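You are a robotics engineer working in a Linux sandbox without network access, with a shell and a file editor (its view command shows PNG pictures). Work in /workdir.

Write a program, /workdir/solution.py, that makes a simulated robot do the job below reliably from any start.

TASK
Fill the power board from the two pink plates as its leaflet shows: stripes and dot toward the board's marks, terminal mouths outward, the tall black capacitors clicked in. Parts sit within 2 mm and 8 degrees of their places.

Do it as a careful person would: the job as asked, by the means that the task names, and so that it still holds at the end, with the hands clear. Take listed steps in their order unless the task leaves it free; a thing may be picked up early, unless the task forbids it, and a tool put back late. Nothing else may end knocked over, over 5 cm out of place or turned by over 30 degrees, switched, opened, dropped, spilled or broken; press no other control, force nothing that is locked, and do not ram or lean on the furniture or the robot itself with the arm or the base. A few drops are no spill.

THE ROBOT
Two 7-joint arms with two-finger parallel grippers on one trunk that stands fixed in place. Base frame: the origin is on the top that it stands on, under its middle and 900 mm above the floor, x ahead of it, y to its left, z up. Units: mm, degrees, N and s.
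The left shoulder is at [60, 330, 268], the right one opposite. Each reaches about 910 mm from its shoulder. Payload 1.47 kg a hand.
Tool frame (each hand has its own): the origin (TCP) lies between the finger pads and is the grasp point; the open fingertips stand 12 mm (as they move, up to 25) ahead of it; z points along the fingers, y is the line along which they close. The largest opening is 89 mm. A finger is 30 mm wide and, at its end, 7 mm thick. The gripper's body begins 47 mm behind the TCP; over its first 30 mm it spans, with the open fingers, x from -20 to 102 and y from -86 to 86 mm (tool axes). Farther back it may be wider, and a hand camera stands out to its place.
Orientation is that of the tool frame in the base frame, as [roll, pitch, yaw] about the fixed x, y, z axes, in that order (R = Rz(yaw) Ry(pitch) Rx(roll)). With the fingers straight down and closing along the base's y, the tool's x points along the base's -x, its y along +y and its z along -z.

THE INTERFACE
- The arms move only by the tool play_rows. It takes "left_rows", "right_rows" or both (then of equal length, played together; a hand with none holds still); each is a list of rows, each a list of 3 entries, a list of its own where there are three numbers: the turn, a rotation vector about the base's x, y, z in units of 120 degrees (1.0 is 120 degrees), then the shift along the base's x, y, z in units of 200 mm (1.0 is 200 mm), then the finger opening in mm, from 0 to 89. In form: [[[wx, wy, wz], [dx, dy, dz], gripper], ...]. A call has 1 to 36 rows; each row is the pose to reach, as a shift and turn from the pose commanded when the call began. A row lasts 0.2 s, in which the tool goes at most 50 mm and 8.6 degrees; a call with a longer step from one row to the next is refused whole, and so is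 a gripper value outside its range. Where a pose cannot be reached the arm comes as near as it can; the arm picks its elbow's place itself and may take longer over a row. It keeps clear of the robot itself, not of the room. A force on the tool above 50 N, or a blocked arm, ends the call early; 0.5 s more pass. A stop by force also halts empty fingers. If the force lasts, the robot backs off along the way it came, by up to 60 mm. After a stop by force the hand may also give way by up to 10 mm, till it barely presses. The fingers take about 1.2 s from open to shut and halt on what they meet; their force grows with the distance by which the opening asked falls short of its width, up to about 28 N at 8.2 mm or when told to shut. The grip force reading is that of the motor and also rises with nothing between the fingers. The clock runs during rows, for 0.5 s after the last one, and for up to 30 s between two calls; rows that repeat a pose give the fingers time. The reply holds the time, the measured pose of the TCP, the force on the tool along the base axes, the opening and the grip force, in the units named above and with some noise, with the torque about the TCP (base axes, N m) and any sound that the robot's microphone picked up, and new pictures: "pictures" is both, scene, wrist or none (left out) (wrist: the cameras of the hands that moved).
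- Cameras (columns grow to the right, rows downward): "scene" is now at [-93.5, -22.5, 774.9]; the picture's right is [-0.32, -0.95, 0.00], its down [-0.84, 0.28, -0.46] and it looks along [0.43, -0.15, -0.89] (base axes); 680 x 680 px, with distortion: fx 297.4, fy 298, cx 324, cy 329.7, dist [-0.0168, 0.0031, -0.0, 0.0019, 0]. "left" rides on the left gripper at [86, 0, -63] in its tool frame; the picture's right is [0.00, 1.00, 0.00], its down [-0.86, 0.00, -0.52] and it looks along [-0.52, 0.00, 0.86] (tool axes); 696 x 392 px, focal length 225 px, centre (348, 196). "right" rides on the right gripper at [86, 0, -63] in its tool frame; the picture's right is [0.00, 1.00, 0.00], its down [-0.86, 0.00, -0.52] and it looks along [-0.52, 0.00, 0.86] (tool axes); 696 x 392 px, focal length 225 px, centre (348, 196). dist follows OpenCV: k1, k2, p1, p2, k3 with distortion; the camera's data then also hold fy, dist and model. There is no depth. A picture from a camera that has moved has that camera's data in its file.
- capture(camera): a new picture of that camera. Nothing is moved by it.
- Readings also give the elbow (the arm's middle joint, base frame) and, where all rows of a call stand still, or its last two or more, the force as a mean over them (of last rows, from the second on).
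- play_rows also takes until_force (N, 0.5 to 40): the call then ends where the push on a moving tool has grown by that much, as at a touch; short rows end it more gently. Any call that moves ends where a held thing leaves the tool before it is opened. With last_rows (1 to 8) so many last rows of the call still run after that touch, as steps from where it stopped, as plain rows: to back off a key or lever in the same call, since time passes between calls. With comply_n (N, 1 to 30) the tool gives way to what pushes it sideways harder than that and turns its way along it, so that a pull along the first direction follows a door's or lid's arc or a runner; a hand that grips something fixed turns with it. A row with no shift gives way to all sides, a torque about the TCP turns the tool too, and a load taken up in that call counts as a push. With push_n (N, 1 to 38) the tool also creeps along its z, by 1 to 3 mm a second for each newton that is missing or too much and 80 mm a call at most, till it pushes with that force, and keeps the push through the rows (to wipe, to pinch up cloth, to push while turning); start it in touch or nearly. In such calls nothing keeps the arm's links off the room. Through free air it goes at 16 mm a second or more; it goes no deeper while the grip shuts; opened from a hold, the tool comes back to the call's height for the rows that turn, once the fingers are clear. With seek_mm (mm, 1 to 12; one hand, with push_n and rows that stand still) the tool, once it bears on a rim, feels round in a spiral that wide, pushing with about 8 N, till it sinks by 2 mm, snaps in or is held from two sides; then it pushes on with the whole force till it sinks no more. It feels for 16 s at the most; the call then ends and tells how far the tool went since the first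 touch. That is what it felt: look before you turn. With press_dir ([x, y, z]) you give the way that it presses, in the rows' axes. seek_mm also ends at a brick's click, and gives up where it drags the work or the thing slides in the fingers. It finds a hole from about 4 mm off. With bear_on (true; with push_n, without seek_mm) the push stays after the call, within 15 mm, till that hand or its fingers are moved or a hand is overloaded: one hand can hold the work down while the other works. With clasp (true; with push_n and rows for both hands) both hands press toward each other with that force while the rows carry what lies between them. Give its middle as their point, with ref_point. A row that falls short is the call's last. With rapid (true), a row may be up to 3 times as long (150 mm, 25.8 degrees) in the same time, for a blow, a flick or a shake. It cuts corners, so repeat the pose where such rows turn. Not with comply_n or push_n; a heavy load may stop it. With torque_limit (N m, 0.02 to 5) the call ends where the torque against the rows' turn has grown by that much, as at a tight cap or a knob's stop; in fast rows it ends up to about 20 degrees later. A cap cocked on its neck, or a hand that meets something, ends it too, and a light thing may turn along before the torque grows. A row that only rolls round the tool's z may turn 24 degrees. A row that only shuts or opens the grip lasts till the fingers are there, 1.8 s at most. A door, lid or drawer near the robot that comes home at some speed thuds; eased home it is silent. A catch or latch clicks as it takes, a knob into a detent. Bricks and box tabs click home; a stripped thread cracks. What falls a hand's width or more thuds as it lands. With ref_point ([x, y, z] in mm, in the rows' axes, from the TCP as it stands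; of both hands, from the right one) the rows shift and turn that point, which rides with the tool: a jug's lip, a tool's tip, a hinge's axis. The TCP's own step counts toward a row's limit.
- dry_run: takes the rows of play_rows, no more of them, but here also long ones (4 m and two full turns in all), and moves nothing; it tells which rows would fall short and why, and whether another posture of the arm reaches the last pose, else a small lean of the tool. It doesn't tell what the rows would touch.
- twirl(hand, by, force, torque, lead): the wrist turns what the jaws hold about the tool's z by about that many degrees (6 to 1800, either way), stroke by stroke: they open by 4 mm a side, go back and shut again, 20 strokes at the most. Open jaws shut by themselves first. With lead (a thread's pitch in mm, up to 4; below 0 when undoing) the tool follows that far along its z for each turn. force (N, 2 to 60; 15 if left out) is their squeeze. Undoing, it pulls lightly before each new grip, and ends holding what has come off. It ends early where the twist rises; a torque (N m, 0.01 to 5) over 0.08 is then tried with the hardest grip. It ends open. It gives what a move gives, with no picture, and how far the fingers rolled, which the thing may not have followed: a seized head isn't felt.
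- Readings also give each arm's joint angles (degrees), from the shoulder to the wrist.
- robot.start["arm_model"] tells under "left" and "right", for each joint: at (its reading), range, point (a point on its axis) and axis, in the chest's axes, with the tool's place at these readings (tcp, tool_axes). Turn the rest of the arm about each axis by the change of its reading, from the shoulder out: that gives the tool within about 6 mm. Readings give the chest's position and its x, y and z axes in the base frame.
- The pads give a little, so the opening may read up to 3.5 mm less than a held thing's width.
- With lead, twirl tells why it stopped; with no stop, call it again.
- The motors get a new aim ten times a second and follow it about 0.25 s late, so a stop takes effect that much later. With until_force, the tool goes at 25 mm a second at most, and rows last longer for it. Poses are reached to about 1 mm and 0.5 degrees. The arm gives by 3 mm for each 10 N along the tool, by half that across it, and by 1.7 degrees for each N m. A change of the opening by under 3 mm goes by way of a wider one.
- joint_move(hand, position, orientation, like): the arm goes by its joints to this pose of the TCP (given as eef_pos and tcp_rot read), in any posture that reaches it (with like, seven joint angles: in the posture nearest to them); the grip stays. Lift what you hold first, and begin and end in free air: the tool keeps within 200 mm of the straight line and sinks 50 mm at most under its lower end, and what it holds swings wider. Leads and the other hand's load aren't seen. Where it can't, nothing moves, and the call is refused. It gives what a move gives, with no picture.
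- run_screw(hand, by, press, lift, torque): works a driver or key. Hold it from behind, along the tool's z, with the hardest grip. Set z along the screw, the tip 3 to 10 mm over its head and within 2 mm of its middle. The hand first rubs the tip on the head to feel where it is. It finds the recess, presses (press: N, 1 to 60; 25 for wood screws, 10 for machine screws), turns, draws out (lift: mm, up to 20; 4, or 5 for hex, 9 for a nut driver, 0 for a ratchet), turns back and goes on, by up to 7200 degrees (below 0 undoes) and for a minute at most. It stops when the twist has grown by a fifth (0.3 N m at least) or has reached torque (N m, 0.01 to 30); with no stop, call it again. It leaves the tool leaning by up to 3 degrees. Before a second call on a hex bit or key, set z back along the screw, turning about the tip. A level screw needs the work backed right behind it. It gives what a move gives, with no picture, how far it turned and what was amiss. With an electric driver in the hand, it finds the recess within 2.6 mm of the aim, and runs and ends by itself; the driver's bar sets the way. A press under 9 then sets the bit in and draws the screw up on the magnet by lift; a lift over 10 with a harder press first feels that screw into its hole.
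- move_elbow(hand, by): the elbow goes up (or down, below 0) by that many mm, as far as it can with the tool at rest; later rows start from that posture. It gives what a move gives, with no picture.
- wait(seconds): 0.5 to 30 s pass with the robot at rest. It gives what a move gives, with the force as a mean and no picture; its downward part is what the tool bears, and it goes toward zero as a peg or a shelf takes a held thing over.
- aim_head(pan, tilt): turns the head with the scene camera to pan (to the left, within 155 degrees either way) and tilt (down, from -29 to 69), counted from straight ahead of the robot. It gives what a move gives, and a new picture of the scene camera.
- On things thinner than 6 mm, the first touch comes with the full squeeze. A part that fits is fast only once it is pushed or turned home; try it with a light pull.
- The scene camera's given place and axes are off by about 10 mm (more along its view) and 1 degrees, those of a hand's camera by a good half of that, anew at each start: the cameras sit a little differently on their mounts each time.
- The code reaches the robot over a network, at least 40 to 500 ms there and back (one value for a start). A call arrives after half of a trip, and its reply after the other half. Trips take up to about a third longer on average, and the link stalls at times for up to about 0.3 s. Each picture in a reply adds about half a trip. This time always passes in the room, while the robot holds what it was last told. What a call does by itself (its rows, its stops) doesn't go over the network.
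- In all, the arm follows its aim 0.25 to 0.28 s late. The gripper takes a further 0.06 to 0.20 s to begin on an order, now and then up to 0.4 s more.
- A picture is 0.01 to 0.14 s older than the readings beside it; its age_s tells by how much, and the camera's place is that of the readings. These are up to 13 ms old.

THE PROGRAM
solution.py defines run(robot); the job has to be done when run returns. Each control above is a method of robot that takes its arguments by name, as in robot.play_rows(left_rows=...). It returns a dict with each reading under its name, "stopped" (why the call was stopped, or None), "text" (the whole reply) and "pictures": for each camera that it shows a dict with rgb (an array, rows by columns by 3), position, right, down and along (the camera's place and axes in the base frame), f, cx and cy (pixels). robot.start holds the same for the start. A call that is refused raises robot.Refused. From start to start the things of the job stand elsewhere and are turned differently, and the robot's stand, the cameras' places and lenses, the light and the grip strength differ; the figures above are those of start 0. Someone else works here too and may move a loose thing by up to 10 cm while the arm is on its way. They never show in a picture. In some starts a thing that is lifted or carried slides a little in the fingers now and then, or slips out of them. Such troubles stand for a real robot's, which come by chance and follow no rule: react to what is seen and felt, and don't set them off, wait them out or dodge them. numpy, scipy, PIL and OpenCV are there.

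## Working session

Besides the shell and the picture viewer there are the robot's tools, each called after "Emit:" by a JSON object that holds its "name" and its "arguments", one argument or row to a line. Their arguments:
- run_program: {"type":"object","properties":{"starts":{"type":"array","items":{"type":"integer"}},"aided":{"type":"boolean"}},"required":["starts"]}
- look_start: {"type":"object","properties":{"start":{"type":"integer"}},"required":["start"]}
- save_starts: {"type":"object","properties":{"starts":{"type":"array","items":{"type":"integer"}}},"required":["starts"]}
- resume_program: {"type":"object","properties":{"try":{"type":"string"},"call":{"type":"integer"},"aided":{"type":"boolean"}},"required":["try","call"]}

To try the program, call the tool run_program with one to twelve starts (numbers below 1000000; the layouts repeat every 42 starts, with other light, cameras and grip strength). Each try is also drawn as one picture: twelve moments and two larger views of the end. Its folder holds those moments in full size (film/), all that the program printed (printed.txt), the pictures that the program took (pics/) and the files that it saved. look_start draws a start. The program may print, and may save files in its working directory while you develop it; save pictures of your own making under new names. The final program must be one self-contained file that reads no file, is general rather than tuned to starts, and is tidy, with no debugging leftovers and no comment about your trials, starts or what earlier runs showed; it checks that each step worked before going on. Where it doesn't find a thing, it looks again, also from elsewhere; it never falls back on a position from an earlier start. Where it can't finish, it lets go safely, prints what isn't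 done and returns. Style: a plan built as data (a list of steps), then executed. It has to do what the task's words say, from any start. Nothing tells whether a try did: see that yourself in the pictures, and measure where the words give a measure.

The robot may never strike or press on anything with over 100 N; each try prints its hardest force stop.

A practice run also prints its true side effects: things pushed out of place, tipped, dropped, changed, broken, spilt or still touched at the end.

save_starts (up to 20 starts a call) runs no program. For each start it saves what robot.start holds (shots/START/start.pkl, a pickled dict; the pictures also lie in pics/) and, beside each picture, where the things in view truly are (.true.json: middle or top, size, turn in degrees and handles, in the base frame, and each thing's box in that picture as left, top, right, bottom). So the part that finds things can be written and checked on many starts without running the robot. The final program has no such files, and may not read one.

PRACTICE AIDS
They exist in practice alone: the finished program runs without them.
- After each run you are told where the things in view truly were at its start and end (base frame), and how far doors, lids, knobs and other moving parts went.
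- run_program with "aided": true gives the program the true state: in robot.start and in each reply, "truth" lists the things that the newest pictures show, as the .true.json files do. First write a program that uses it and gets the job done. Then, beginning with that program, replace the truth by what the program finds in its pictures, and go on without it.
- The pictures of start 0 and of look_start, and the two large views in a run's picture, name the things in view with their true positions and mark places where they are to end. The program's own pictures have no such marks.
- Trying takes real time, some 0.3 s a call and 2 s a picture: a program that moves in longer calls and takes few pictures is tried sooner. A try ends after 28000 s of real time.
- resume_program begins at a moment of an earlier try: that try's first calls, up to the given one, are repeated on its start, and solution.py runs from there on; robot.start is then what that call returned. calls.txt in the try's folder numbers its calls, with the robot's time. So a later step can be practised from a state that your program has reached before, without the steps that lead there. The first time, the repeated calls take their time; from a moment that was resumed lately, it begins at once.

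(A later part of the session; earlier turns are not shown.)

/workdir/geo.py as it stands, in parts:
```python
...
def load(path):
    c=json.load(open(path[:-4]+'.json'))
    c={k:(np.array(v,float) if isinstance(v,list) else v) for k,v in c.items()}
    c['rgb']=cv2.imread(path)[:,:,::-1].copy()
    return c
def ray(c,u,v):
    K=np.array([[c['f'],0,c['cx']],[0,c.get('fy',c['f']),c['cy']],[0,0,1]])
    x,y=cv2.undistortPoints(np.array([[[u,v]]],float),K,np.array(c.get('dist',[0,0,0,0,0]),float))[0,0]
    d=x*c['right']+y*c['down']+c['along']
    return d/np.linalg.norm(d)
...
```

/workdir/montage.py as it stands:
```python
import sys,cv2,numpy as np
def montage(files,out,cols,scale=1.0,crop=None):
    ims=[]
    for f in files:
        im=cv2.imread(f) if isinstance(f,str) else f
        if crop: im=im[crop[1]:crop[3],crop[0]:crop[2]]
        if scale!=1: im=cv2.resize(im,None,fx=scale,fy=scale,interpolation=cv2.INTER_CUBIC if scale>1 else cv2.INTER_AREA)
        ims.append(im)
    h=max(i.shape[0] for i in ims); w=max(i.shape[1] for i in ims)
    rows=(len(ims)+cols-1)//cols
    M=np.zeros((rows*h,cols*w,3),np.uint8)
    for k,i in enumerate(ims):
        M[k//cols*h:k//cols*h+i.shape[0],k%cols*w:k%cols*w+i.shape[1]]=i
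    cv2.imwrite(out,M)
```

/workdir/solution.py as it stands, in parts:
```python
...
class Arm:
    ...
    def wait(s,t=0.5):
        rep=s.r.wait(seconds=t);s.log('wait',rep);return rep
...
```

```bash
cd /workdir
python3 -c "
from geo import *
np.set_printoptions(precision=1,suppress=True)
for f,pts in (('104',[(395,205),(472,205),(380,100),(484,80),(370,20),(487,20),(343,87),(343,158),(380,160),(593,147),(566,185),(539,163),(565,125),(407,320),(452,320),(407,262)]),('107',[(1232,200),(1385,200),(1232,50),(1380,50),(1210,212),(1406,212),(1230,172),(1250,250),(1263,262),(1263,305),(1352,305),(1273,318),(1285,318),(1331,318),(1277,63),(1333,143)])):
    c=load(f'runs/008_start0/pics/{f}_left.png')
    for x,y in pts:
        u=695-(150+(x%880)/2.2);v=391-y/2.2
        d=ray(c,u,v);P=c['position']+d*(-150-c['position'][1])/d[1]
        print((x,y),(P-[330,-150,130])[[0,2]],end='; ')
    print()
l=load('shots/0/pics/000_left.png');c=load('runs/008_start0/pics/104_left.png');m=load('runs/005_start0/pics/007_left.png');b=load('runs/005_start0/pics/011_left.png')
from montage import *
montage(['runs/008_start0/pics/104_left.png','runs/005_start0/pics/007_left.png','shots/0/pics/000_left.png','shots/33/pics/000_left.png'],'v/a.png',2,1.3)
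"
```

```text
(395, 205) [27.  47.8]; (472, 205) [-26.7  47.8]; (380, 100) [ 35.2 110.8]; (484, 80) [-32.6 121.9]; (370, 20) [ 39.9 153.9]; (487, 20) [-33.4 153.8]; (343, 87) [ 59.  118.1]; (343, 158) [61.5 77. ]; (380, 160) [36.4 75.7]; (593, 147) [-107.2   83.4]; (566, 185) [-91.1  60.3]; (539, 163) [-71.6  73.9]; (565, 125) [-87.3  96.4]; (407, 320) [ 20. -31.]; (452, 320) [-13.7 -31.1]; (407, 262) [19.3 10.1]; 
(1232, 200) [56.6 51.3]; (1385, 200) [-49.8  51.1]; (1232, 50) [ 51.8 138.5]; (1380, 50) [-42.6 138.3]; (1210, 212) [72.5 43.6]; (1406, 212) [-64.8  43.4]; (1230, 172) [57.  68.7]; (1250, 250) [45.5 18.6]; (1263, 262) [36.5 10.4]; (1263, 305) [ 37.5 -19.9]; (1352, 305) [-28.6 -19.9]; (1273, 318) [ 30.4 -29.4]; (1285, 318) [ 21.4 -29.4]; (1331, 318) [-13.1 -29.4]; (1277, 63) [ 23.3 131.4]; (1333, 143) [-13.2  86.1]; 
```

View /workdir/v/a.png

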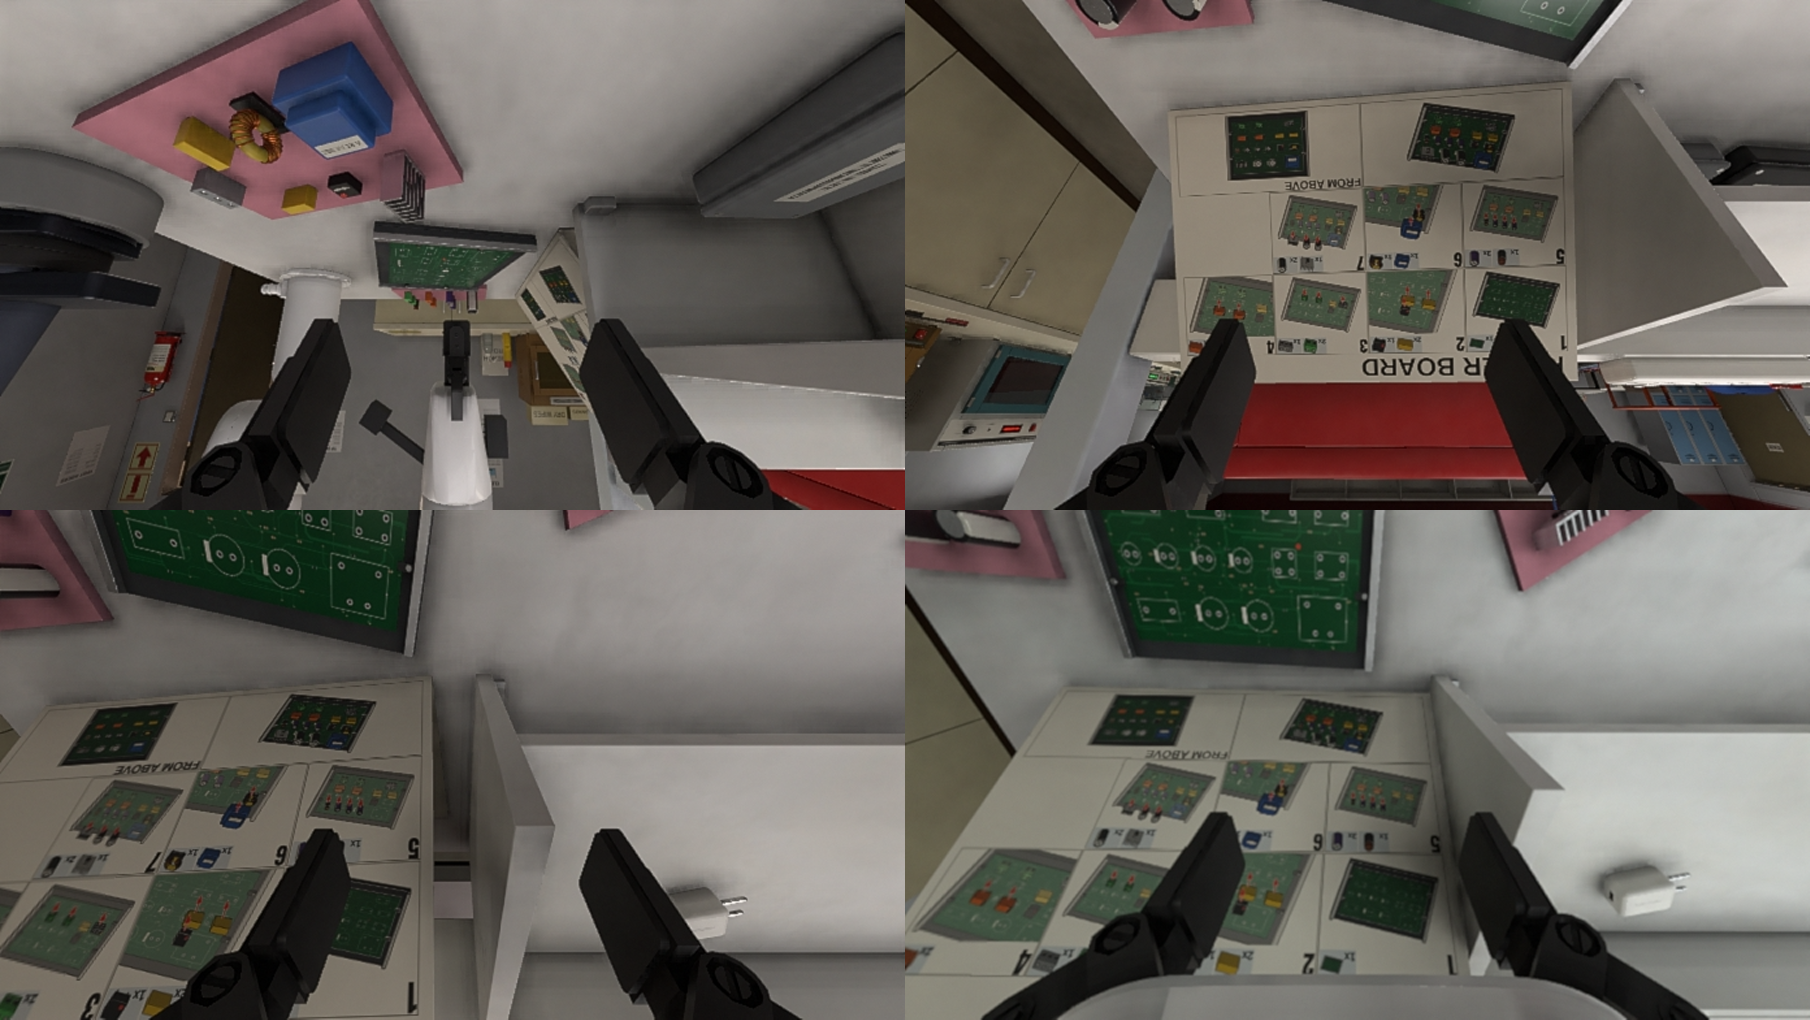

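```bash
cd /workdir; python3 -c "
from geo import *
np.set_printoptions(precision=0,suppress=True)
c=load('runs/008_start0/pics/104_left.png');s=load('shots/42/pics/000_scene.png')
for x,y in ((158,292),(158,306),(146,250),(162,205),(160,225)):
    d=ray(c,x/1.3,y/1.3);print([c['position']+d*(yy-c['position'][1])/d[1] for yy in (25,0)])
"
mkdir -p src; cat > src/a_head.py <<'E'
"""Fill the power board from the two pink plates in the order of its leaflet.

Lengths are in mm, angles in degrees, forces in N. A pose is a pair (position, rotation matrix).
"""
from dataclasses import dataclass, field
from functools import lru_cache
from itertools import product

import cv2
import numpy as np
from scipy.optimize import least_squares
from scipy.spatial.transform import Rotation

X, Y, Z = np.eye(3)


class Trouble(Exception):
    """A step did not work."""


# ---------------------------------------------------------------- geometry

def rot_z(angle):
    c, s = np.cos(np.radians(angle)), np.sin(np.radians(angle))
    return np.array([[c, -s, 0], [s, c, 0], [0, 0, 1]])


def rot_y(angle):
    c, s = np.cos(np.radians(angle)), np.sin(np.radians(angle))
    return np.array([[c, 0, s], [0, 1, 0], [-s, 0, c]])


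def rot_vec(vector):
    return cv2.Rodrigues(np.radians(np.asarray(vector, float)))[0]


def turn_between(first, second):
    """The rotation vector that takes the first orientation to the second."""
    return Rotation.from_matrix(second @ first.T).as_rotvec(degrees=True)


def wrap(angle):
    return (np.asarray(angle) + 180) % 360 - 180


def yaw_of(rotation):
    return np.degrees(np.arctan2(rotation[1, 0], rotation[0, 0]))


def compose(outer, inner):
    return outer[0] + outer[1] @ inner[0], outer[1] @ inner[1]


def invert(pose):
    return -pose[1].T @ pose[0], pose[1].T


def shifted(pose, shift):
    return pose[0] + shift, pose[1]


def to_world(pose, points):
    return np.asarray(points) @ pose[1].T + pose[0]


def to_local(pose, points):
    return (np.asarray(points) - pose[0]) @ pose[1]


def flat_pose(x, y, z, yaw):
    return np.array([x, y, z], float), rot_z(yaw)


def pointing_down(heading, lean=0.0):
    """Tool orientation whose camera looks toward `heading`; lean > 0 lowers the camera's side."""
    return rot_z(heading) @ rot_y(-lean) @ np.diag([-1.0, 1.0, -1.0])


def length(vector):
    return float(np.linalg.norm(vector))


E
cat > src/b_kin.py <<'E'
# ---------------------------------------------------------------- the arms' kinematics

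SHOULDER = {"left": np.array([60.0, 330.0, 268.0]), "right": np.array([60.0, -330.0, 268.0])}
JOINT_SIGN = {"left": np.array([-1, 1, -1, 1, -1, 1, -1]), "right": np.ones(7)}
JOINT_LOW = np.array([-175, -116, -175, -3, -175, -95, -175.0])
JOINT_HIGH = np.array([175, 118, 175, 181, 175, 178, 175.0])
UPPER_ARM = np.array([52.5, 0, 293])
FOREARM = np.array([-77.5, 0, 342.5])
WRIST_TO_TCP = np.array([-76, 0, 246.7])
# The right arm works close to its own base, which it reaches only with the wrist turned over.
WRIST_ROLL = {"left": 0.0, "right": -158.0}


def arm_frames(hand, joints):
    """Poses of the shoulder, upper arm, forearm, wrist and tool."""
    q = np.asarray(joints) * JOINT_SIGN[hand]
    shoulder = SHOULDER[hand], rot_z(q[0])
    upper = SHOULDER[hand], shoulder[1] @ rot_y(q[1]) @ rot_z(q[2])
    fore = to_world(upper, UPPER_ARM), upper[1] @ rot_y(q[3])
    wrist = to_world(fore, FOREARM), fore[1] @ rot_z(q[4]) @ rot_y(q[5])
    return shoulder, upper, fore, wrist, (to_world(wrist, WRIST_TO_TCP), wrist[1] @ rot_z(q[6] + 180))


def tool_pose(hand, joints):
    return arm_frames(hand, joints)[-1]


def solve_joints(hand, pose, last_joint):
    """All joint angles within the ranges that reach the pose with the last joint as given."""
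    sign = JOINT_SIGN[hand]
    wrist = pose[1] @ rot_z(-180 - last_joint * sign[6])
    reach = wrist.T @ (pose[0] - SHOULDER[hand]) - WRIST_TO_TCP
    upper, fore = length(UPPER_ARM), length(FOREARM)
    bend = (reach @ reach - upper ** 2 - fore ** 2) / (2 * upper * fore)
    if abs(bend) > 1:
        return []
    q4 = np.degrees(np.arccos(bend) + np.arctan2(*UPPER_ARM[::2]) - np.arctan2(*FOREARM[::2]))
    span = rot_y(-q4) @ UPPER_ARM + FOREARM
    ratio = span[2] / np.hypot(*reach[::2])
    if abs(ratio) > 1:
        return []
    found = []
    for branch in (1, -1):
        q6 = np.degrees(branch * np.arccos(ratio) - np.arctan2(*reach[::2]))
        turned = rot_y(q6) @ reach
        q5 = np.degrees(np.arctan2(span[1], span[0]) - np.arctan2(turned[1], turned[0]))
        arm = wrist @ rot_y(-q6) @ rot_z(-q5) @ rot_y(-q4)
        for side in (1, -1):
            q1, q2, q3 = np.degrees([np.arctan2(side * arm[1, 2], side * arm[0, 2]),
                                     side * np.arccos(np.clip(arm[2, 2], -1, 1)),
                                     np.arctan2(side * arm[2, 1], -side * arm[2, 0])])
            joints = wrap(np.array([q1, q2, q3, 0, q5, q6, 0]) * sign)
            joints[3], joints[6] = q4, last_joint
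            if np.all(joints > JOINT_LOW + 2) and np.all(joints < JOINT_HIGH - 2):
                found.append(joints)
    return found


def postures(hand, pose, count=6):
    """The handiest postures for a tool pose, best first: elbow up, wrist as the arm likes it."""
    ranked = []
    for last_joint in np.arange(-164, 165, 4.0):
        for joints in solve_joints(hand, pose, last_joint):
            off = abs(joints[4] - WRIST_ROLL[hand])
            if off < 50 and abs(joints[2]) < 110 and abs(joints[0]) < 150:
                ranked.append((off + 0.15 * abs(joints[2]) + max(0, abs(joints[4]) - 165) * 3, joints))
    return [joints for _, joints in sorted(ranked, key=lambda item: item[0])[:count]]


def follow(hand, joints, pose):
    """The posture that a short straight move from `joints` to the pose ends in, or None."""
    twist = turn_between(tool_pose(hand, joints)[1], pose[1]) @ pose[1][:, 2]
    middle = joints[6] + twist * JOINT_SIGN[hand][6]
    near = [q for step in range(-24, 25, 3) for q in solve_joints(hand, pose, middle + step)]
    best = min(near, key=lambda q: length(q - joints), default=None)
    return best if best is not None and np.abs(best - joints).max() < 60 else None


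# ---------------------------------------------------------------- keeping clear of things

def box_points(x, y, z, spacing=14.0):
    """Points on the faces of a box given by three (low, high) ranges."""
    axes = [np.linspace(*ends, int(np.ceil((ends[1] - ends[0]) / spacing)) + 1) for ends in (x, y, z)]
    points = np.array(list(product(*axes)))
    ends = np.array([x, y, z])
    return points[np.any((points == ends[:, 0]) | (points == ends[:, 1]), axis=1)]


def fingertip_reach(opening):
    """How far the fingertips stand ahead of the TCP."""
    return float(np.interp(opening, [0, 15, 30, 45, 60, 75, 89], [24.5, 25, 24.5, 23, 20.5, 17, 12]))


def finger_boxes(opening):
    """Ranges in the tool frame that the two fingers fill, from their tips back."""
    tip, gap = fingertip_reach(opening), opening / 2
    pieces = ((0, 7, 9, 0), (0, 14, 42, 9), (0, 28, 58, 42), (0, 51, 85, 58))
    return [((-15.5, 15.5), tuple(sorted((side * (gap + inner), side * (gap + outer)))), (tip - back, tip - front))
            for inner, outer, back, front in pieces for side in (1, -1)]


HAND_BODY = np.vstack([box_points((-22, 22), (-50, 50), (-80, -47)),
                       box_points((-37, 37), (-50, 50), (-160, -110)),
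                       box_points((-59, -30), (-18, 18), (-127, -82)),
                       box_points((72, 100), (-18, 18), (-100, -55)),
                       box_points((100, 112), (-18, 18), (-100, -70))])


@lru_cache(maxsize=None)
def finger_points(opening):
    return np.vstack([box_points(*ranges, spacing=6.0 if k < 4 else 14.0)
                      for k, ranges in enumerate(finger_boxes(opening))])


def box_distance(points, ranges):
    ends = np.asarray(ranges, float)
    beyond = np.maximum(ends[:, 0] - points, points - ends[:, 1])
    return np.linalg.norm(np.maximum(beyond, 0), axis=-1) + np.minimum(beyond.max(axis=-1), 0)


def rod_distance(points, first, second, radius):
    axis = np.subtract(second, first)
    share = np.clip((points - first) @ axis / (axis @ axis), 0, 1)
    return np.linalg.norm(points - first - share[:, None] * axis, axis=-1) - radius


# Keep-out zones of the work place: the shelf, its side wall, the bins under it, the leaflet, the head's mast.
FURNITURE = (((448, 900), (-52, 900), (136, 160)),
             ((448, 900), (-52, 10), (0, 232)),
             ((510, 900), (-52, 900), (0, 200)),
             ((-70, 88), (-32, 32), (0, 125)))
LEAFLET_FOOT, LEAFLET_LEAN = 445.0, np.radians(30)


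def furniture_distance(points):
    leaflet = np.maximum((LEAFLET_FOOT - points[:, 0]) * np.cos(LEAFLET_LEAN) + points[:, 2] * np.sin(LEAFLET_LEAN),
                         np.maximum(points[:, 1] + 52, points[:, 2] - 270))
    mast = np.minimum(rod_distance(points, (0, 0, 0), (0, 0, 900), 38), rod_distance(points, (0, 0, 0), (0, 0, 70), 62))
    return np.min([leaflet, mast] + [box_distance(points, ranges) for ranges in FURNITURE], axis=0)


def arm_clearance(hand, joints, opening, load=None):
    """The least distance of the hand, its load and the forearm from furniture and from the arm's own base."""
    shoulder, upper, fore, wrist, tool = arm_frames(hand, joints)
    local = [HAND_BODY, finger_points(round(opening))] + ([] if load is None else [load])
    links = np.vstack([to_world(wrist, [(0, -15, 0), (0, 35, 0), (0, -35, 0), (-76, 0, 0), (-76, 0, 60)]),
                       to_world(fore, [(0, 0, 0), (-77.5, 0, 90), (-77.5, 0, 180), (-77.5, 0, 260)])])
    points = np.vstack([to_world(tool, np.vstack(local)), links])
    radii = np.r_[np.zeros(len(points) - len(links)), [52, 45, 45, 45, 40, 70, 52, 50, 50]]
    own = points[:-4]
    base = np.minimum(rod_distance(own, SHOULDER[hand] * [1, 1, 0], SHOULDER[hand], 52),
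                      rod_distance(own, *to_world(shoulder, [(0, -45, 0), (0, 45, 0)]), 52))
    base = np.minimum(base, rod_distance(own, *to_world(upper, [(0, 0, 0), (0, 0, 200)]), 52))
    return min((furniture_distance(points) - radii).min(), (base - radii[:-4]).min())


def lowest_point(hand, joints, opening, load=None):
    local = [HAND_BODY, finger_points(round(opening))] + ([] if load is None else [load])
    return to_world(tool_pose(hand, joints), np.vstack(local))[:, 2].min()


TALLEST_THING = 62.0


def leg_is_free(hand, start, goal, opening, load):
    """Whether a move by the joints comes hardly nearer to anything than its ends are."""
    shares = np.linspace(0, 1, int(np.abs(goal - start).max() / 7) + 3)
    path = [start + share * (goal - start) for share in shares]
    for measure, wanted in ((lowest_point, TALLEST_THING + 8), (arm_clearance, 15.0)):
        first, last = (min(wanted, measure(hand, q, opening, load) - 3) for q in (start, goal))
        for share, q in zip(shares[1:-1], path[1:-1]):
            if measure(hand, q, opening, load) < min(wanted, first + 40 * share, last + 40 * (1 - share)):
                return False
    return True


def raised(hand, joints, radius, height):
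    """A posture with the tool straight down over open bench, in the direction where `joints` has it."""
    toward = (tool_pose(hand, joints)[0] - SHOULDER[hand]) * [1, 1, 0]
    place = SHOULDER[hand] * [1, 1, 0] + toward / length(toward) * radius + Z * height
    heading = np.degrees(np.arctan2(toward[1], toward[0])) + (180 if hand == "left" else 0)
    result = postures(hand, (place, pointing_down(heading)), 1)[0].copy()
    result[6] = joints[6]
    return result


def route(hand, start, goal, opening, load=None):
    """Postures to pass on a free way from one posture to another, or None."""
    if leg_is_free(hand, start, goal, opening, load):
        return [goal]
    for radius, height in ((300, 170), (260, 230), (360, 230), (300, 320)):
        first, last = (raised(hand, q, radius, height) for q in (start, goal))
        for stops in ([first], [last], [(first + last) / 2], [first, last]):
            chain = [start] + stops + [goal]
            if all(leg_is_free(hand, a, b, opening, load) for a, b in zip(chain, chain[1:])):
                return chain[1:]
    return None


def split_leg(hand, start, goal):
    """Cut a move by the joints into pieces in which the tool stays near a straight line."""
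    places = np.array([tool_pose(hand, start + share * (goal - start))[0] for share in np.linspace(0, 1, 7)])
    stray = rod_distance(places, places[0], places[-1] + 1e-3, 0).max()
    sink = min(places[0, 2], places[-1, 2]) - places[:, 2].min()
    if stray < 90 and sink < 20 and np.abs(goal - start)[:6].max() < 120:
        return [goal]
    middle = (start + goal) / 2
    return split_leg(hand, start, middle) + split_leg(hand, middle, goal)


E
cat > src/c_view.py <<'E'
# ---------------------------------------------------------------- pictures

CAMERA_MOUNT = np.array([86.0, 0, -63]), np.array([[0, 1, 0], [-0.8555, 0, -0.5178], [-0.5178, 0, 0.8555]]).T
MOUNT_DOUBT = np.array([6.0, 6.0, 6.0, 0.6, 0.6, 0.6])


@dataclass
class Camera:
    """A hand's camera, with the error of its mount as far as it has been learnt from the board."""
    error: np.ndarray = field(default_factory=lambda: np.zeros(6))

    def mount(self):
        return compose(CAMERA_MOUNT, (self.error[:3], rot_vec(self.error[3:])))


class View:
    """One picture of a hand's camera and the tool pose at which it was taken."""

    def __init__(self, picture, tool, opening, camera):
        self.rgb = picture["rgb"].astype(np.float32)
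        self.focal, self.centre = picture["f"], np.array([picture["cx"], picture["cy"]])
        self.tool, self.opening, self.camera = tool, opening, camera

    @property
    def pose(self):
        return compose(self.tool, self.camera.mount())

    def project(self, points):
        local = to_local(self.pose, points)
        return local[..., :2] / np.maximum(local[..., 2:], 1.0) * self.focal + self.centre

    def rays(self, pixels):
        flat = (np.asarray(pixels, float) - self.centre) / self.focal
        return np.concatenate([flat, np.ones(flat.shape[:-1] + (1,))], axis=-1) @ self.pose[1].T

    def on_level(self, pixels, height):
        origin, rays = self.pose[0], self.rays(pixels)
        return origin + rays * (height - origin[2]) / np.minimum(rays[..., 2:], -1e-3)

    def inside(self, pixels, margin=1):
        return np.all((pixels >= margin) & (pixels <= np.array(self.rgb.shape[1::-1]) - 1 - margin), axis=-1)

    def sample(self, pixels):
        """Colours at a 2-D array of pixel positions."""
        pixels = pixels.astype(np.float32)
        return cv2.remap(self.rgb, pixels[..., 0], pixels[..., 1], cv2.INTER_CUBIC, borderMode=cv2.BORDER_REPLICATE)


def grid(half_x, half_y, step):
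    """A level grid of points about the origin; columns run along x, rows along y."""
    xs, ys = (np.arange(-round(half / step), round(half / step) + 1) * step for half in (half_x, half_y))
    return np.stack(np.broadcast_arrays(xs[None, :], ys[:, None], 0.0), axis=-1)


def peak_offset(before, peak, after):
    return 0.5 * (before - after) / np.minimum(before + after - 2 * peak, -1e-6)


E
cat > src/e_board.py <<'E'
# ---------------------------------------------------------------- finding the board

BOARD_HEIGHT = 19.0
PADS = np.array([(place[0] + u, place[1] + v, 0) for kind in KINDS.values() for place in kind.places for u, v in kind.pins])


def pad_template(step):
    """A solder pad: a dark hole in a bright ring."""
    radius = np.linalg.norm(grid(3.0, 3.0, step), axis=-1)
    ring = np.where(radius < 1.2, 0, np.where(radius < 2.4, 1, 0.3)).astype(np.float32)
    return cv2.GaussianBlur(ring, (0, 0), 0.4 / step)


def spot_board(view, height):
    """The rough pose of the board anywhere in the picture, by the pattern of its pads; or None."""
    step, template = 0.5, pad_template(0.5)
    points = grid(230, 260, step) + view.on_level(view.centre, height)
    pixels = view.project(points)
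    grey = view.sample(pixels).mean(axis=2)
    match = cv2.matchTemplate(cv2.copyMakeBorder(grey, *[len(template) // 2] * 4, cv2.BORDER_REPLICATE),
                              template, cv2.TM_CCOEFF_NORMED)
    peaks = (match == cv2.dilate(match, np.ones((9, 9)))) & (match > 0.68) & view.inside(pixels, 4)
    spots = points[peaks][np.argsort(-match[peaks])[:120], :2]
    if len(spots) < 6:
        return None
    best = (0, None, None)
    for yaw, scale in product(np.arange(0, 360, 1.5), (0.94, 0.97, 1.0, 1.03, 1.06)):
        middles = spots[:, None] - scale * (PADS @ rot_z(yaw).T)[None, :, :2]
        cells = np.floor((middles - middles.min(axis=(0, 1))) / 2.5).astype(int)
        votes = np.zeros(cells.max(axis=(0, 1)) + 2, np.float32)
        np.add.at(votes, (cells[..., 0], cells[..., 1]), 1)
        votes = votes[1:, 1:] + votes[:-1, 1:] + votes[1:, :-1] + votes[:-1, :-1]
        if votes.max() > best[0]:
            offset = cells - np.unravel_index(votes.argmax(), votes.shape)
            best = (votes.max(), yaw, np.nonzero(np.all((offset >= 0) & (offset <= 1), axis=-1)))
    count, yaw, (spot, pad) = best
    if count < max(6, 0.3 * min(len(spots), len(PADS))):
        return None
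    seen = view.project(np.c_[spots[spot], np.full(len(spot), height)])
    middle = np.median(spots[spot] - (PADS[pad] @ rot_z(yaw).T)[:, :2], axis=0)
    fit = least_squares(lambda x: (view.project(to_world(flat_pose(*x), PADS[pad])) - seen).ravel(),
                        [*middle, height, yaw], loss="soft_l1")
    return flat_pose(*fit.x)


def find_pads(view, board, search=2.0):
    """Which pads show near where the board's pose puts them, and at which pixels."""
    step, template = 0.2, pad_template(0.2)
    patch = grid(3.0 + search, 3.0 + search, step)
    found, pixels = [], []
    for index, pad in enumerate(PADS):
        where = view.project(to_world(board, pad + patch))
        if not view.inside(where).all():
            continue
        match = cv2.matchTemplate(view.sample(where).mean(axis=2), template, cv2.TM_CCOEFF_NORMED)
        row, col = np.unravel_index(match.argmax(), match.shape)
        if match[row, col] > 0.78 and 0 < min(row, col) and max(row, col) < len(match) - 1:
            fine = np.array([col + peak_offset(*match[row, col - 1:col + 2]),
                             row + peak_offset(*match[row - 1:row + 2, col])]) - len(match) // 2
            found.append(index)
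            pixels.append(view.project(to_world(board, pad + np.r_[fine * step, 0])))
    return np.array(found, int), np.array(pixels).reshape(-1, 2)


def calibrate(camera, sightings, board):
    """Fit the camera's mount and the board's pose to (view, pad numbers, pixels); gives the pose and the misfit."""
    def misfit(x):
        camera.error = x[4:]
        pose = flat_pose(*x[:4])
        seen = [(view.project(to_world(pose, PADS[pads])) - pixels).ravel() for view, pads, pixels in sightings]
        return np.concatenate(seen + [x[4:] / MOUNT_DOUBT * 0.5, [(x[2] - BOARD_HEIGHT) * 0.5]])

    fit = least_squares(misfit, np.r_[board[0], yaw_of(board[1]), camera.error], loss="soft_l1", f_scale=0.5)
    return flat_pose(*fit.x[:4]), float(np.std(misfit(fit.x)[:-7]))


def track_board(view, board):
    """The board's pose in this view, starting from a pose within 2 mm; None if too few pads agree."""
    pads, pixels = find_pads(view, board)
    if len(pads) < 2:
        return None
    start = np.r_[board[0], yaw_of(board[1])]

    def misfit(x):
        seen = (view.project(to_world(flat_pose(*x), PADS[pads])) - pixels).ravel()
        return np.r_[seen, (x - start) * [0.05, 0.05, 1.0, 1.0]]

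    fit = least_squares(misfit, start, loss="soft_l1", f_scale=0.3)
    agree = np.linalg.norm(misfit(fit.x)[:-4].reshape(-1, 2), axis=1) < 0.7
    return flat_pose(*fit.x) if agree.sum() >= max(2, 0.6 * len(pads)) else None


E
cat > src/g_arm.py <<'E'
# ---------------------------------------------------------------- moving an arm

class Arm:
    """One arm: its latest readings, the pose last commanded, and its camera."""

    def __init__(self, robot, hand):
        self.robot, self.hand, self.camera = robot, hand, Camera()
        self.read(robot.start)
        self.aim, self.grip = self.pose, min(self.opening, 89.0)
        self.load = None

    def read(self, reply):
        def value(name):
            return np.array(reply[f"{self.hand}_{name}"], float)

        self.reply = reply
        self.pose = value("eef_pos"), Rotation.from_euler("xyz", value("tcp_rot"), degrees=True).as_matrix()
        self.joints, self.opening = value("joint angles"), float(value("grip_width"))
        self.force = value("mean force" if f"{self.hand}_mean force" in reply else "wrist_force")

    def rows_to(self, pose, grip, step):
        shift, turn = pose[0] - self.aim[0], turn_between(self.aim[1], pose[1])
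        count = int(np.clip(np.ceil(max(length(shift) / step, length(turn) / 6)), 1, 30))
        return [[(turn * k / count / 120).tolist(), (shift * k / count / 200).tolist(), float(grip)]
                for k in range(1, count + 1)]

    def move(self, pose=None, grip=None, step=20.0, rest=0, **options):
        """Go straight to the pose, `step` mm a row, and rest there for some rows; gives why it stopped, or None."""
        pose, self.grip = self.aim if pose is None else pose, self.grip if grip is None else grip
        rows = self.rows_to(pose, self.grip, step)
        self.read(self.robot.play_rows(**{f"{self.hand}_rows": rows + rows[-1:] * rest}, **options))
        stopped, way = self.reply["stopped"], pose[0] - self.aim[0]
        if stopped and "row's line" in stopped:
            self.aim = self.aim[0] + way * ((self.pose[0] - self.aim[0]) @ way) / (way @ way), pose[1]
        elif stopped or "measured one" in self.reply["text"]:
            self.aim = self.pose
        else:
            self.aim = pose
        return stopped

    def glide(self, pose, **options):
        """A straight move through free air that has to arrive."""
        stopped = self.move(pose, **options)
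        if stopped or length(self.pose[0] - pose[0]) > 6:
            raise Trouble(f"the {self.hand} arm did not arrive ({stopped or 'it fell short'})")

    def rest(self, seconds=0.5):
        self.read(self.robot.wait(seconds=seconds))

    def travel(self, pose, choices=None):
        """Go to the pose by the joints, on a way that is clear of the furniture and the parts."""
        for goal in choices or postures(self.hand, pose):
            if arm_clearance(self.hand, goal, self.opening, self.load) < 2:
                continue
            stops = route(self.hand, self.joints, goal, self.opening, self.load)
            try:
                if stops is not None:
                    return self.pass_through(stops)
            except self.robot.Refused:
                continue
        raise Trouble(f"the {self.hand} arm has no free way to {np.round(pose[0])}")

    def pass_through(self, stops):
        for stop in stops:
            for joints in split_leg(self.hand, self.joints, stop):
                pose = tool_pose(self.hand, joints)
                angles = Rotation.from_matrix(pose[1]).as_euler("xyz", degrees=True)
                self.read(self.robot.joint_move(hand=self.hand, position=pose[0].tolist(),
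                                                orientation=angles.tolist(), like=joints.tolist()))
                self.aim = self.pose if self.reply["stopped"] else pose
                if self.reply["stopped"]:
                    raise Trouble(f"the {self.hand} arm was stopped on its way ({self.reply['stopped']})")

    def look(self):
        picture = self.robot.capture(camera=self.hand)["pictures"][self.hand]
        return View(picture, self.pose, self.opening, self.camera)

    def look_at(self, target, distance, heading, lean):
        """Take a picture with the target in the middle of it."""
        rotation = pointing_down(heading, lean)
        self.travel((target - rotation @ (CAMERA_MOUNT[0] + CAMERA_MOUNT[1][:, 2] * distance), rotation))
        return self.look()


E
cat > src/d_parts.py <<'E'
@dataclass
class Kind:
    pins: list
    places: list
def pair(a): return [(-a,0),(a,0)]
KINDS=dict(
 transformer=Kind([(-7.5,12.5),(7.5,12.5),(-15,-12.5),(15,-12.5)],[(-76,52)]),snap=Kind(pair(5),[(-14,52),(30,52)]),reg=Kind(pair(12.7),[(82,52)]),
 choke=Kind(list(product((-10,10),(-6,6))),[(-84,8)]),bridge=Kind(list(product((-6,6),(-6,6))),[(-42,8)]),filter=Kind(pair(3.75),[(-4,8),(29,8),(62,8)]),fuse=Kind(pair(3.75),[(94,8)]),
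 film=Kind(pair(11.25),[(-84,-28),(-40,-28)]),relay=Kind([(-11,3.75),(-11,-3.75),(10,0)],[(22,-28),(76,-28)]),mains=Kind(pair(10),[(-70,-64)]),term=Kind(pair(5),[(22,-64),(76,-64)]))
E
cat > build.py <<'E'
"""build.py [extra files]: solution.py = src/[a-h]*.py + extras"""
import sys,glob
open('solution.py','w').write(''.join(open(f).read() for f in sorted(glob.glob('src/*.py'))+sys.argv[1:]))
E
cat > dbg.py <<'E'


# ---- development logging
import pickle as _pk
_read=Arm.read;_look=Arm.look;_views=[]
def _r(s,rep):
    _read(s,rep)
    ex={k:v for k,v in rep.items() if k not in s.robot.start and 'mean' not in k and 'allow' not in k and 'so far' not in k and 'stopped' not in k and k!='truth'}
    print('   ',s.hand[0],rep['time'],np.round(s.pose[0],1),'q',np.round(s.joints).astype(int),'F',np.round(s.force,1),'g',s.opening,rep[s.hand+'_finger_force'],(rep['stopped'] or '')[:90],ex or '')
def _l(s):
    v=_look(s);_pk.dump(dict(hand=s.hand,rgb=v.rgb.astype(np.uint8),tool=v.tool,opening=v.opening,error=s.camera.error,f=v.focal,cx=v.centre[0],cy=v.centre[1],time=s.reply['time']),open('view%03d.pkl'%len(_views),'wb'));print('    VIEW',len(_views));_views.append(0);return v
Arm.read=_r;Arm.look=_l
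E
cat > exp1.py <<'E'
def run(robot):
    L,A=Arm(robot,'left'),Arm(robot,'right')
    T={t['name']:t for t in robot.start['truth']}
    L.glide((np.array([330,0,330.]),L.aim[1]),step=45)
    PARK={'left':(np.array([330,450,260.]),pointing_down(-90)),'right':(np.array([210,-590,260.]),pointing_down(-60))}
    L.travel(PARK['left']);A.travel(PARK['right'])
    c=np.r_[T['solder pallet']['centre'][:2],19]
    for arm,views,plate,pv in ((L,((220,0,-20),(180,90,-10),(170,-120,0),(190,170,-10),(170,40,0)),np.array([211,50,20.]),((200,20,-25,0),(165,60,0,50),(165,110,0,50),(165,110,0,-30),(165,200,0,50),(165,-100,0,50),(165,-100,0,-30),(165,20,0,0))),
                               (A,((220,0,-20),(180,90,-10),(170,-90,0),(190,150,-10),(170,-30,0)),np.array([300,-475,20.]),((200,0,-25,0),(165,0,0,50),(165,90,0,50),(165,90,0,-40),(165,140,0,-40),(165,-90,0,50),(165,-90,0,-40),(165,0,0,0)))):
        S=[]
        for d,h,l in views:
            try: v=arm.look_at(c,d,h,l)
            except Trouble as e: print(e);continue
            b=spot_board(v,19);S.append((v,*find_pads(v,b)));board,mis=calibrate(arm.camera,S,b)
            print('cal',len(S[-1][1]),np.round(board[0],2),round(yaw_of(board[1]),2),np.round(arm.camera.error,2),mis)
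        for d,h,l,o in pv:
            try: arm.look_at(plate+rot_z(20 if arm is L else 5)@[o,0,0],d+10,h,l)
            except Trouble as e: print(e)
        arm.travel(PARK[arm.hand])
    L.travel((np.array([300,-60,110.]),pointing_down(-100)));
    L.glide((np.array([330,-45,60.]),pointing_down(-100)))
    for g in (89,60,45,30,15,0):
        L.move((np.array([330,-45,34.]),pointing_down(-100)),grip=g,rest=5)
        L.move(shifted(L.aim,-Z*28),step=1,until_force=5);L.rest();print('touch',g,L.pose[0],L.force);L.look()
    L.move(shifted(L.aim,Z*80))
E
python3 build.py dbg.py exp1.py; python3 -c "
from solution import *
import time
t=time.time()
q=postures('left',(np.array([330,450,260.]),pointing_down(-90)));print(q[0],time.time()-t)
print(route('left',np.array([42.,5,9,99,-1,76,-129]),q[0],89),time.time()-t)
q=postures('right',(np.array([210,-590,260.]),pointing_down(-60)));print(q[0])
print(route('right',np.array([-79.1, -15.4, -8.3, 114.8, -2.2, 80.4, 93.2]),q[0],89),time.time()-t)
import geo
c=geo.load('runs/008_start0/pics/014_right.png');v=View(c,(np.array([336.9,-216.2,117.3]),pointing_down(0,-25)),89,Camera());b=spot_board(v,19);print(b,len(find_pads(v,b)[0]),time.time()-t)
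"
```

```text
[array([124.,  25., 101.]), array([99.,  0., 96.])]
[array([127.,  25., 111.]), array([102.,   0., 107.])]
[array([105.,  25.,  70.]), array([77.,  0., 60.])]
[array([105.,  25.,  32.]), array([77.,  0., 19.])]
[array([109.,  25.,  49.]), array([81.,  0., 38.])]
[-20.01732731 -36.22528742  -3.18989401 143.61372747  -1.97510209
  72.57894469  68.        ] 0.051755666732788086
[array([-20.01732731, -36.22528742,  -3.18989401, 143.61372747,
        -1.97510209,  72.57894469,  68.        ])] 0.12749004364013672
[-148.19024709  -23.39297127   69.30646472  118.06040708 -157.02127117
  -72.06555769  -28.        ]
[array([-148.19024709,  -23.39297127,   69.30646472,  118.06040708,
       -157.02127117,  -72.06555769,  -28.        ])] 0.23209214210510254
(array([ 309.00886163, -210.79390955,   25.22287199]), array([[-0.20437196,  0.97889331,  0.        ],
       [-0.97889331, -0.20437196,  0.        ],
       [ 0.        ,  0.        ,  1.        ]])) 41 2.1538963317871094
```

```bash
cd /workdir; sed -i 's/((-70, 88), (-32, 32), (0, 125)))/((-70, 102), (-30, 30), (60, 112)),\n             ((-50, 75), (-60, 60), (0, 60)))/; s/    mast = np.minimum(rod_distance.*/    mast = rod_distance(points, (10, 0, 0), (10, 0, 900), 38)/' src/b_kin.py; python3 build.py dbg.py exp1.py
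```

```text
(no output)
```

Emit:
{"name": "run_program", "arguments": {
  "starts": [0],
  "aided": true
}}

```text
start 0: the program ran to its end; ended at 191 s after 100 calls; force stops 0; side effects: none; picture: runs/009_start0/film.png
truly, at the start (base frame, mm): solder pallet middle [307.0, -216.0, 12.0], turned -102.0 degrees; potted transformer middle [266.0, 110.0, 25.0], turned 20.0 degrees; finned regulator middle [289.0, 42.0, 27.0], turned -70.0 degrees; ring choke middle [215.0, 92.0, 24.0], turned -70.0 degrees; bridge rectifier middle [240.0, 24.0, 14.0], turned 20.0 degrees; film capacitor middle [172.0, 76.0, 18.0], turned -70.0 degrees; film capacitor middle [197.0, 8.0, 18.0], turned 20.0 degrees; mains terminal middle [142.0, 25.0, 18.0], turned -70.0 degrees; filter capacitor middle [318.0, -422.0, 21.0], turned -85.0 degrees; filter capacitor middle [322.0, -470.0, 21.0], turned 95.0 degrees; filter capacitor middle [326.0, -518.0, 21.0], turned -175.0 degrees; upright fuse holder middle [232.0, -525.0, 21.0], turned 5.0 degrees; output relay middle [271.0, -436.0, 19.0], turned 95.0 degrees; output relay middle [277.0, -505.0, 19.0], turned -85.0 degrees; output terminal middle [225.0, -429.0, 18.0], turned -85.0 degrees; output terminal middle [228.0, -477.0, 18.0], turned 95.0 degrees
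truly, at the end (base frame, mm): solder pallet middle [307.0, -216.0, 12.0], turned -102.0 degrees; potted transformer middle [266.0, 110.0, 25.0], turned 20.0 degrees; finned regulator middle [289.0, 42.0, 27.0], turned -70.0 degrees; ring choke middle [215.0, 92.0, 24.0], turned -70.0 degrees; bridge rectifier middle [240.0, 24.0, 14.0], turned 20.0 degrees; film capacitor middle [172.0, 76.0, 18.0], turned -70.0 degrees; film capacitor middle [197.0, 8.0, 18.0], turned 20.0 degrees; mains terminal middle [142.0, 25.0, 18.0], turned -70.0 degrees; filter capacitor middle [318.0, -422.0, 21.0], turned -85.0 degrees; filter capacitor middle [322.0, -470.0, 21.0], turned 95.0 degrees; filter capacitor middle [326.0, -518.0, 21.0], turned -175.0 degrees; upright fuse holder middle [232.0, -525.0, 21.0], turned 5.0 degrees; output relay middle [271.0, -436.0, 19.0], turned 95.0 degrees; output relay middle [277.0, -505.0, 19.0], turned -85.0 degrees; output terminal middle [225.0, -429.0, 18.0], turned -85.0 degrees; output terminal middle [228.0, -477.0, 18.0], turned 95.0 degrees
hand): the force on the tool changed by as much as was asked; the  
    l 157.9 [330.4 -44.9  12. ] q [ 45  21   9 130  -7  29 139] F [-0.2  0.   0.2] g 88.8 0.3  
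touch 89 [330.4 -44.9  12. ] [-0.18  0.03  0.24]
    VIEW 26
    l 160.0 [329.7 -45.   33.7] q [ 45  18   9 130  -6  32 138] F [ 0.2  0.1 -0. ] g 60.1 0.1  
    l 163.8 [329.8 -44.9  21. ] q [ 45  20   9 130  -6  30 139] F [-0.4  0.2  1.2] g 60.1 0.0 stopped in row 16 (left hand): the force on the tool changed by as much as was asked; the  
    l 164.9 [329.8 -44.9  21. ] q [ 45  20   9 130  -6  30 139] F [0.  0.3 0.5] g 60.1 0.0  
touch 60 [329.8 -44.9  21. ] [0.   0.32 0.5 ]
    VIEW 27
    l 166.8 [330.  -45.   33.9] q [ 45  18   9 130  -6  32 138] F [-0.1 -0.1  0. ] g 44.8 0.1  
    l 170.0 [329.8 -45.2  23.7] q [ 45  20   9 130  -6  30 138] F [0.  0.1 0.1] g 44.8 0.2 stopped in row 13 (left hand): the force on the tool changed by as much as was asked; the  
    l 171.1 [329.8 -45.2  23.7] q [ 45  20   9 130  -6  30 138] F [-0.2  0.2  0.6] g 44.8 0.6  
touch 45 [329.8 -45.2  23.7] [-0.15  0.2   0.55]
    VIEW 28
    l 173.0 [330.  -45.   33.7] q [ 45  18   9 130  -5  32 138] F [-0.1 -0.   0. ] g 30.0 0.0  
    l 176.1 [330.3 -45.7  25. ] q [ 45  19   9 130  -6  31 138] F [ 0.6  0.5 -0.1] g 29.3 0.0 stopped in row 13 (left hand): the force on the tool changed by as much as was asked; the  
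    l 177.2 [330.2 -45.5  25. ] q [ 45  19   9 130  -6  30 138] F [ 0.  -0.1  0.2] g 29.3 0.1  
touch 30 [330.2 -45.5  25. ] [ 0.   -0.13  0.19]
    VIEW 29
    l 179.1 [329.7 -45.1  34.3] q [ 45  18   9 130  -5  32 138] F [-0.   0.1  0.3] g 14.7 0.1  
    l 182.1 [330.2 -46.1  25.5] q [ 45  19   9 130  -6  31 138] F [-0.2  0.4  0. ] g 14.7 0.1 stopped in row 12 (left hand): the force on the tool changed by as much as was asked; the  
    l 183.2 [330.2 -46.   25.5] q [ 45  19   9 130  -6  31 138] F [ 0.1 -0.1  0.3] g 14.7 0.0  
touch 15 [330.2 -46.   25.5] [ 0.1  -0.08  0.31]
    VIEW 30
    l 185.1 [329.7 -45.4  33.4] q [ 45  18   9 130  -5  32 138] F [ 0.1 -0.1  0.2] g 0.0 22.8  
    l 188.3 [330.5 -45.3  24.6] q [ 45  20   9 130  -6  30 138] F [ 0.1 -0.3  0.2] g 0.0 22.2 stopped in row 13 (left hand): the force on the tool changed by as much as was asked; the  
    l 189.3 [330.5 -45.3  24.6] q [ 45  20   9 130  -6  30 138] F [0.  0.  0.3] g 0.0 22.8  
touch 0 [330.5 -45.3  24.6] [0.01 0.04 0.32]
    VIEW 31
    l 190.8 [330.2 -43.1 103.9] q [ 44   9  10 129  -2  42 136] F [-0.8  0.2  0.3] g 0.0 23.1
```

```bash
cd /workdir; d=$(ls -d runs/* | tail -1); echo $d; grep -v '^    [lr] .* [0-9.]*  *$' $d/printed.txt | grep -v VIEW | cut -c1-250; ls $d | tail -3
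```

```text
runs/009_start0
cal 41 [ 306.29 -211.58   18.98] -101.95 [ 0.    0.11 -0.55 -0.34 -0.11 -0.02] 0.054076523954887316
cal 41 [ 306.91 -216.03   18.98] -101.98 [-4.53  0.46 -0.31 -0.41 -0.09 -0.  ] 0.05927386659360494
cal 42 [ 306.84 -215.84   17.47] -101.88 [-4.7  -0.06  1.26 -0.45 -0.   -0.09] 0.06633600052471841
cal 42 [ 306.84 -215.81   17.57] -101.8 [-4.82 -0.01  1.18 -0.44  0.04 -0.17] 0.07161670997723164
cal 41 [ 306.88 -215.76   18.07] -101.72 [-4.92  0.2   0.68 -0.44  0.07 -0.26] 0.09428464034960199
cal 42 [ 307.42 -210.25   19.12] -102.06 [ 0.01 -0.86  6.28  0.13  0.22  0.04] 0.043597949097052426
cal 42 [ 306.66 -215.57   19.12] -102.11 [-5.55 -1.42  6.22  0.18  0.28  0.05] 0.05763665757295475
cal 42 [ 307.05 -215.59   20.93] -101.24 [-7.08 -0.71  4.53  0.16  0.65 -0.73] 0.08382165071352968
cal 42 [ 306.95 -215.68   20.25] -101.2 [-7.02 -1.08  5.18  0.15  0.61 -0.77] 0.15246135795320395
cal 41 [ 306.9  -215.72   19.66] -101.44 [-6.88 -1.36  5.75  0.13  0.57 -0.53] 0.16588654919367904
touch 89 [330.4 -44.9  12. ] [-0.18  0.03  0.24]
touch 60 [329.8 -44.9  21. ] [0.   0.32 0.5 ]
touch 45 [329.8 -45.2  23.7] [-0.15  0.2   0.55]
touch 30 [330.2 -45.5  25. ] [ 0.   -0.13  0.19]
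touch 15 [330.2 -46.   25.5] [ 0.1  -0.08  0.31]
touch 0 [330.5 -45.3  24.6] [0.01 0.04 0.32]
view029.pkl
view030.pkl
view031.pkl
```

```bash
cd /workdir
sed -i 's/\[24.5, 25, 24.5, 23, 20.5, 17, 12\]/[24.8, 25.4, 25, 23.7, 21, 17, 12]/' src/b_kin.py
cat > dev.py <<'E'
import glob,pickle,numpy as np,cv2,time
exec(''.join(open(f).read() for f in sorted(glob.glob('/workdir/src/*.py'))))
from montage import montage
np.set_printoptions(precision=2,suppress=True,linewidth=170)
def loadv(run,i,cam=None):
    d=pickle.load(open(glob.glob(f'/workdir/runs/{run}*/view{i:03d}.pkl')[0],'rb'))
    v=View(d,d['tool'],d['opening'],cam or Camera(d['error']));v.hand=d['hand'];v.time=d['time'];return v
def crop(v,P,half=30,size=240,gain=1.3,draw=None):
    c=v.project(np.array(P,float));s=half*v.focal/to_local(v.pose,P)[2]
    k=size/2/s
    M=np.array([[-k,0,size/2+k*c[0]],[0,-k,size/2+k*c[1]]])
    im=cv2.warpAffine(np.clip(v.rgb*gain,0,255).astype(np.uint8)[:,:,::-1].copy(),M,(size,size),flags=cv2.INTER_CUBIC)
    for pts,col in (draw or []):
        for p in np.reshape(pts,(-1,2)): cv2.circle(im,tuple(np.round((M@np.r_[p,1])*16).astype(int)),12,col,-1,cv2.LINE_AA,4)
    return im
E
python3 -c "
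from dev import *
P={'tr':(266,110,28),'reg':(289,42,30),'ch':(215,92,27),'br':(240,24,17),'mains':(142,25,21)}
montage([crop(loadv('009',i),p,30 if k in('tr','reg') else 22,250) for k,p in P.items() for i in (5,6,7,8,9,10,11)],'v/a.png',7)
P={'term':(228,-477,21),'fuse':(232,-525,24),'rel':(277,-505,22),'fil':(322,-470,24),'snap':(369,-426,31)}
montage([crop(loadv('009',i),p,28 if k=='snap' else 20,250) for k,p in P.items() for i in (18,19,20,21,22,23,24)],'v/b.png',7)
"
```

```text
(no output)
```

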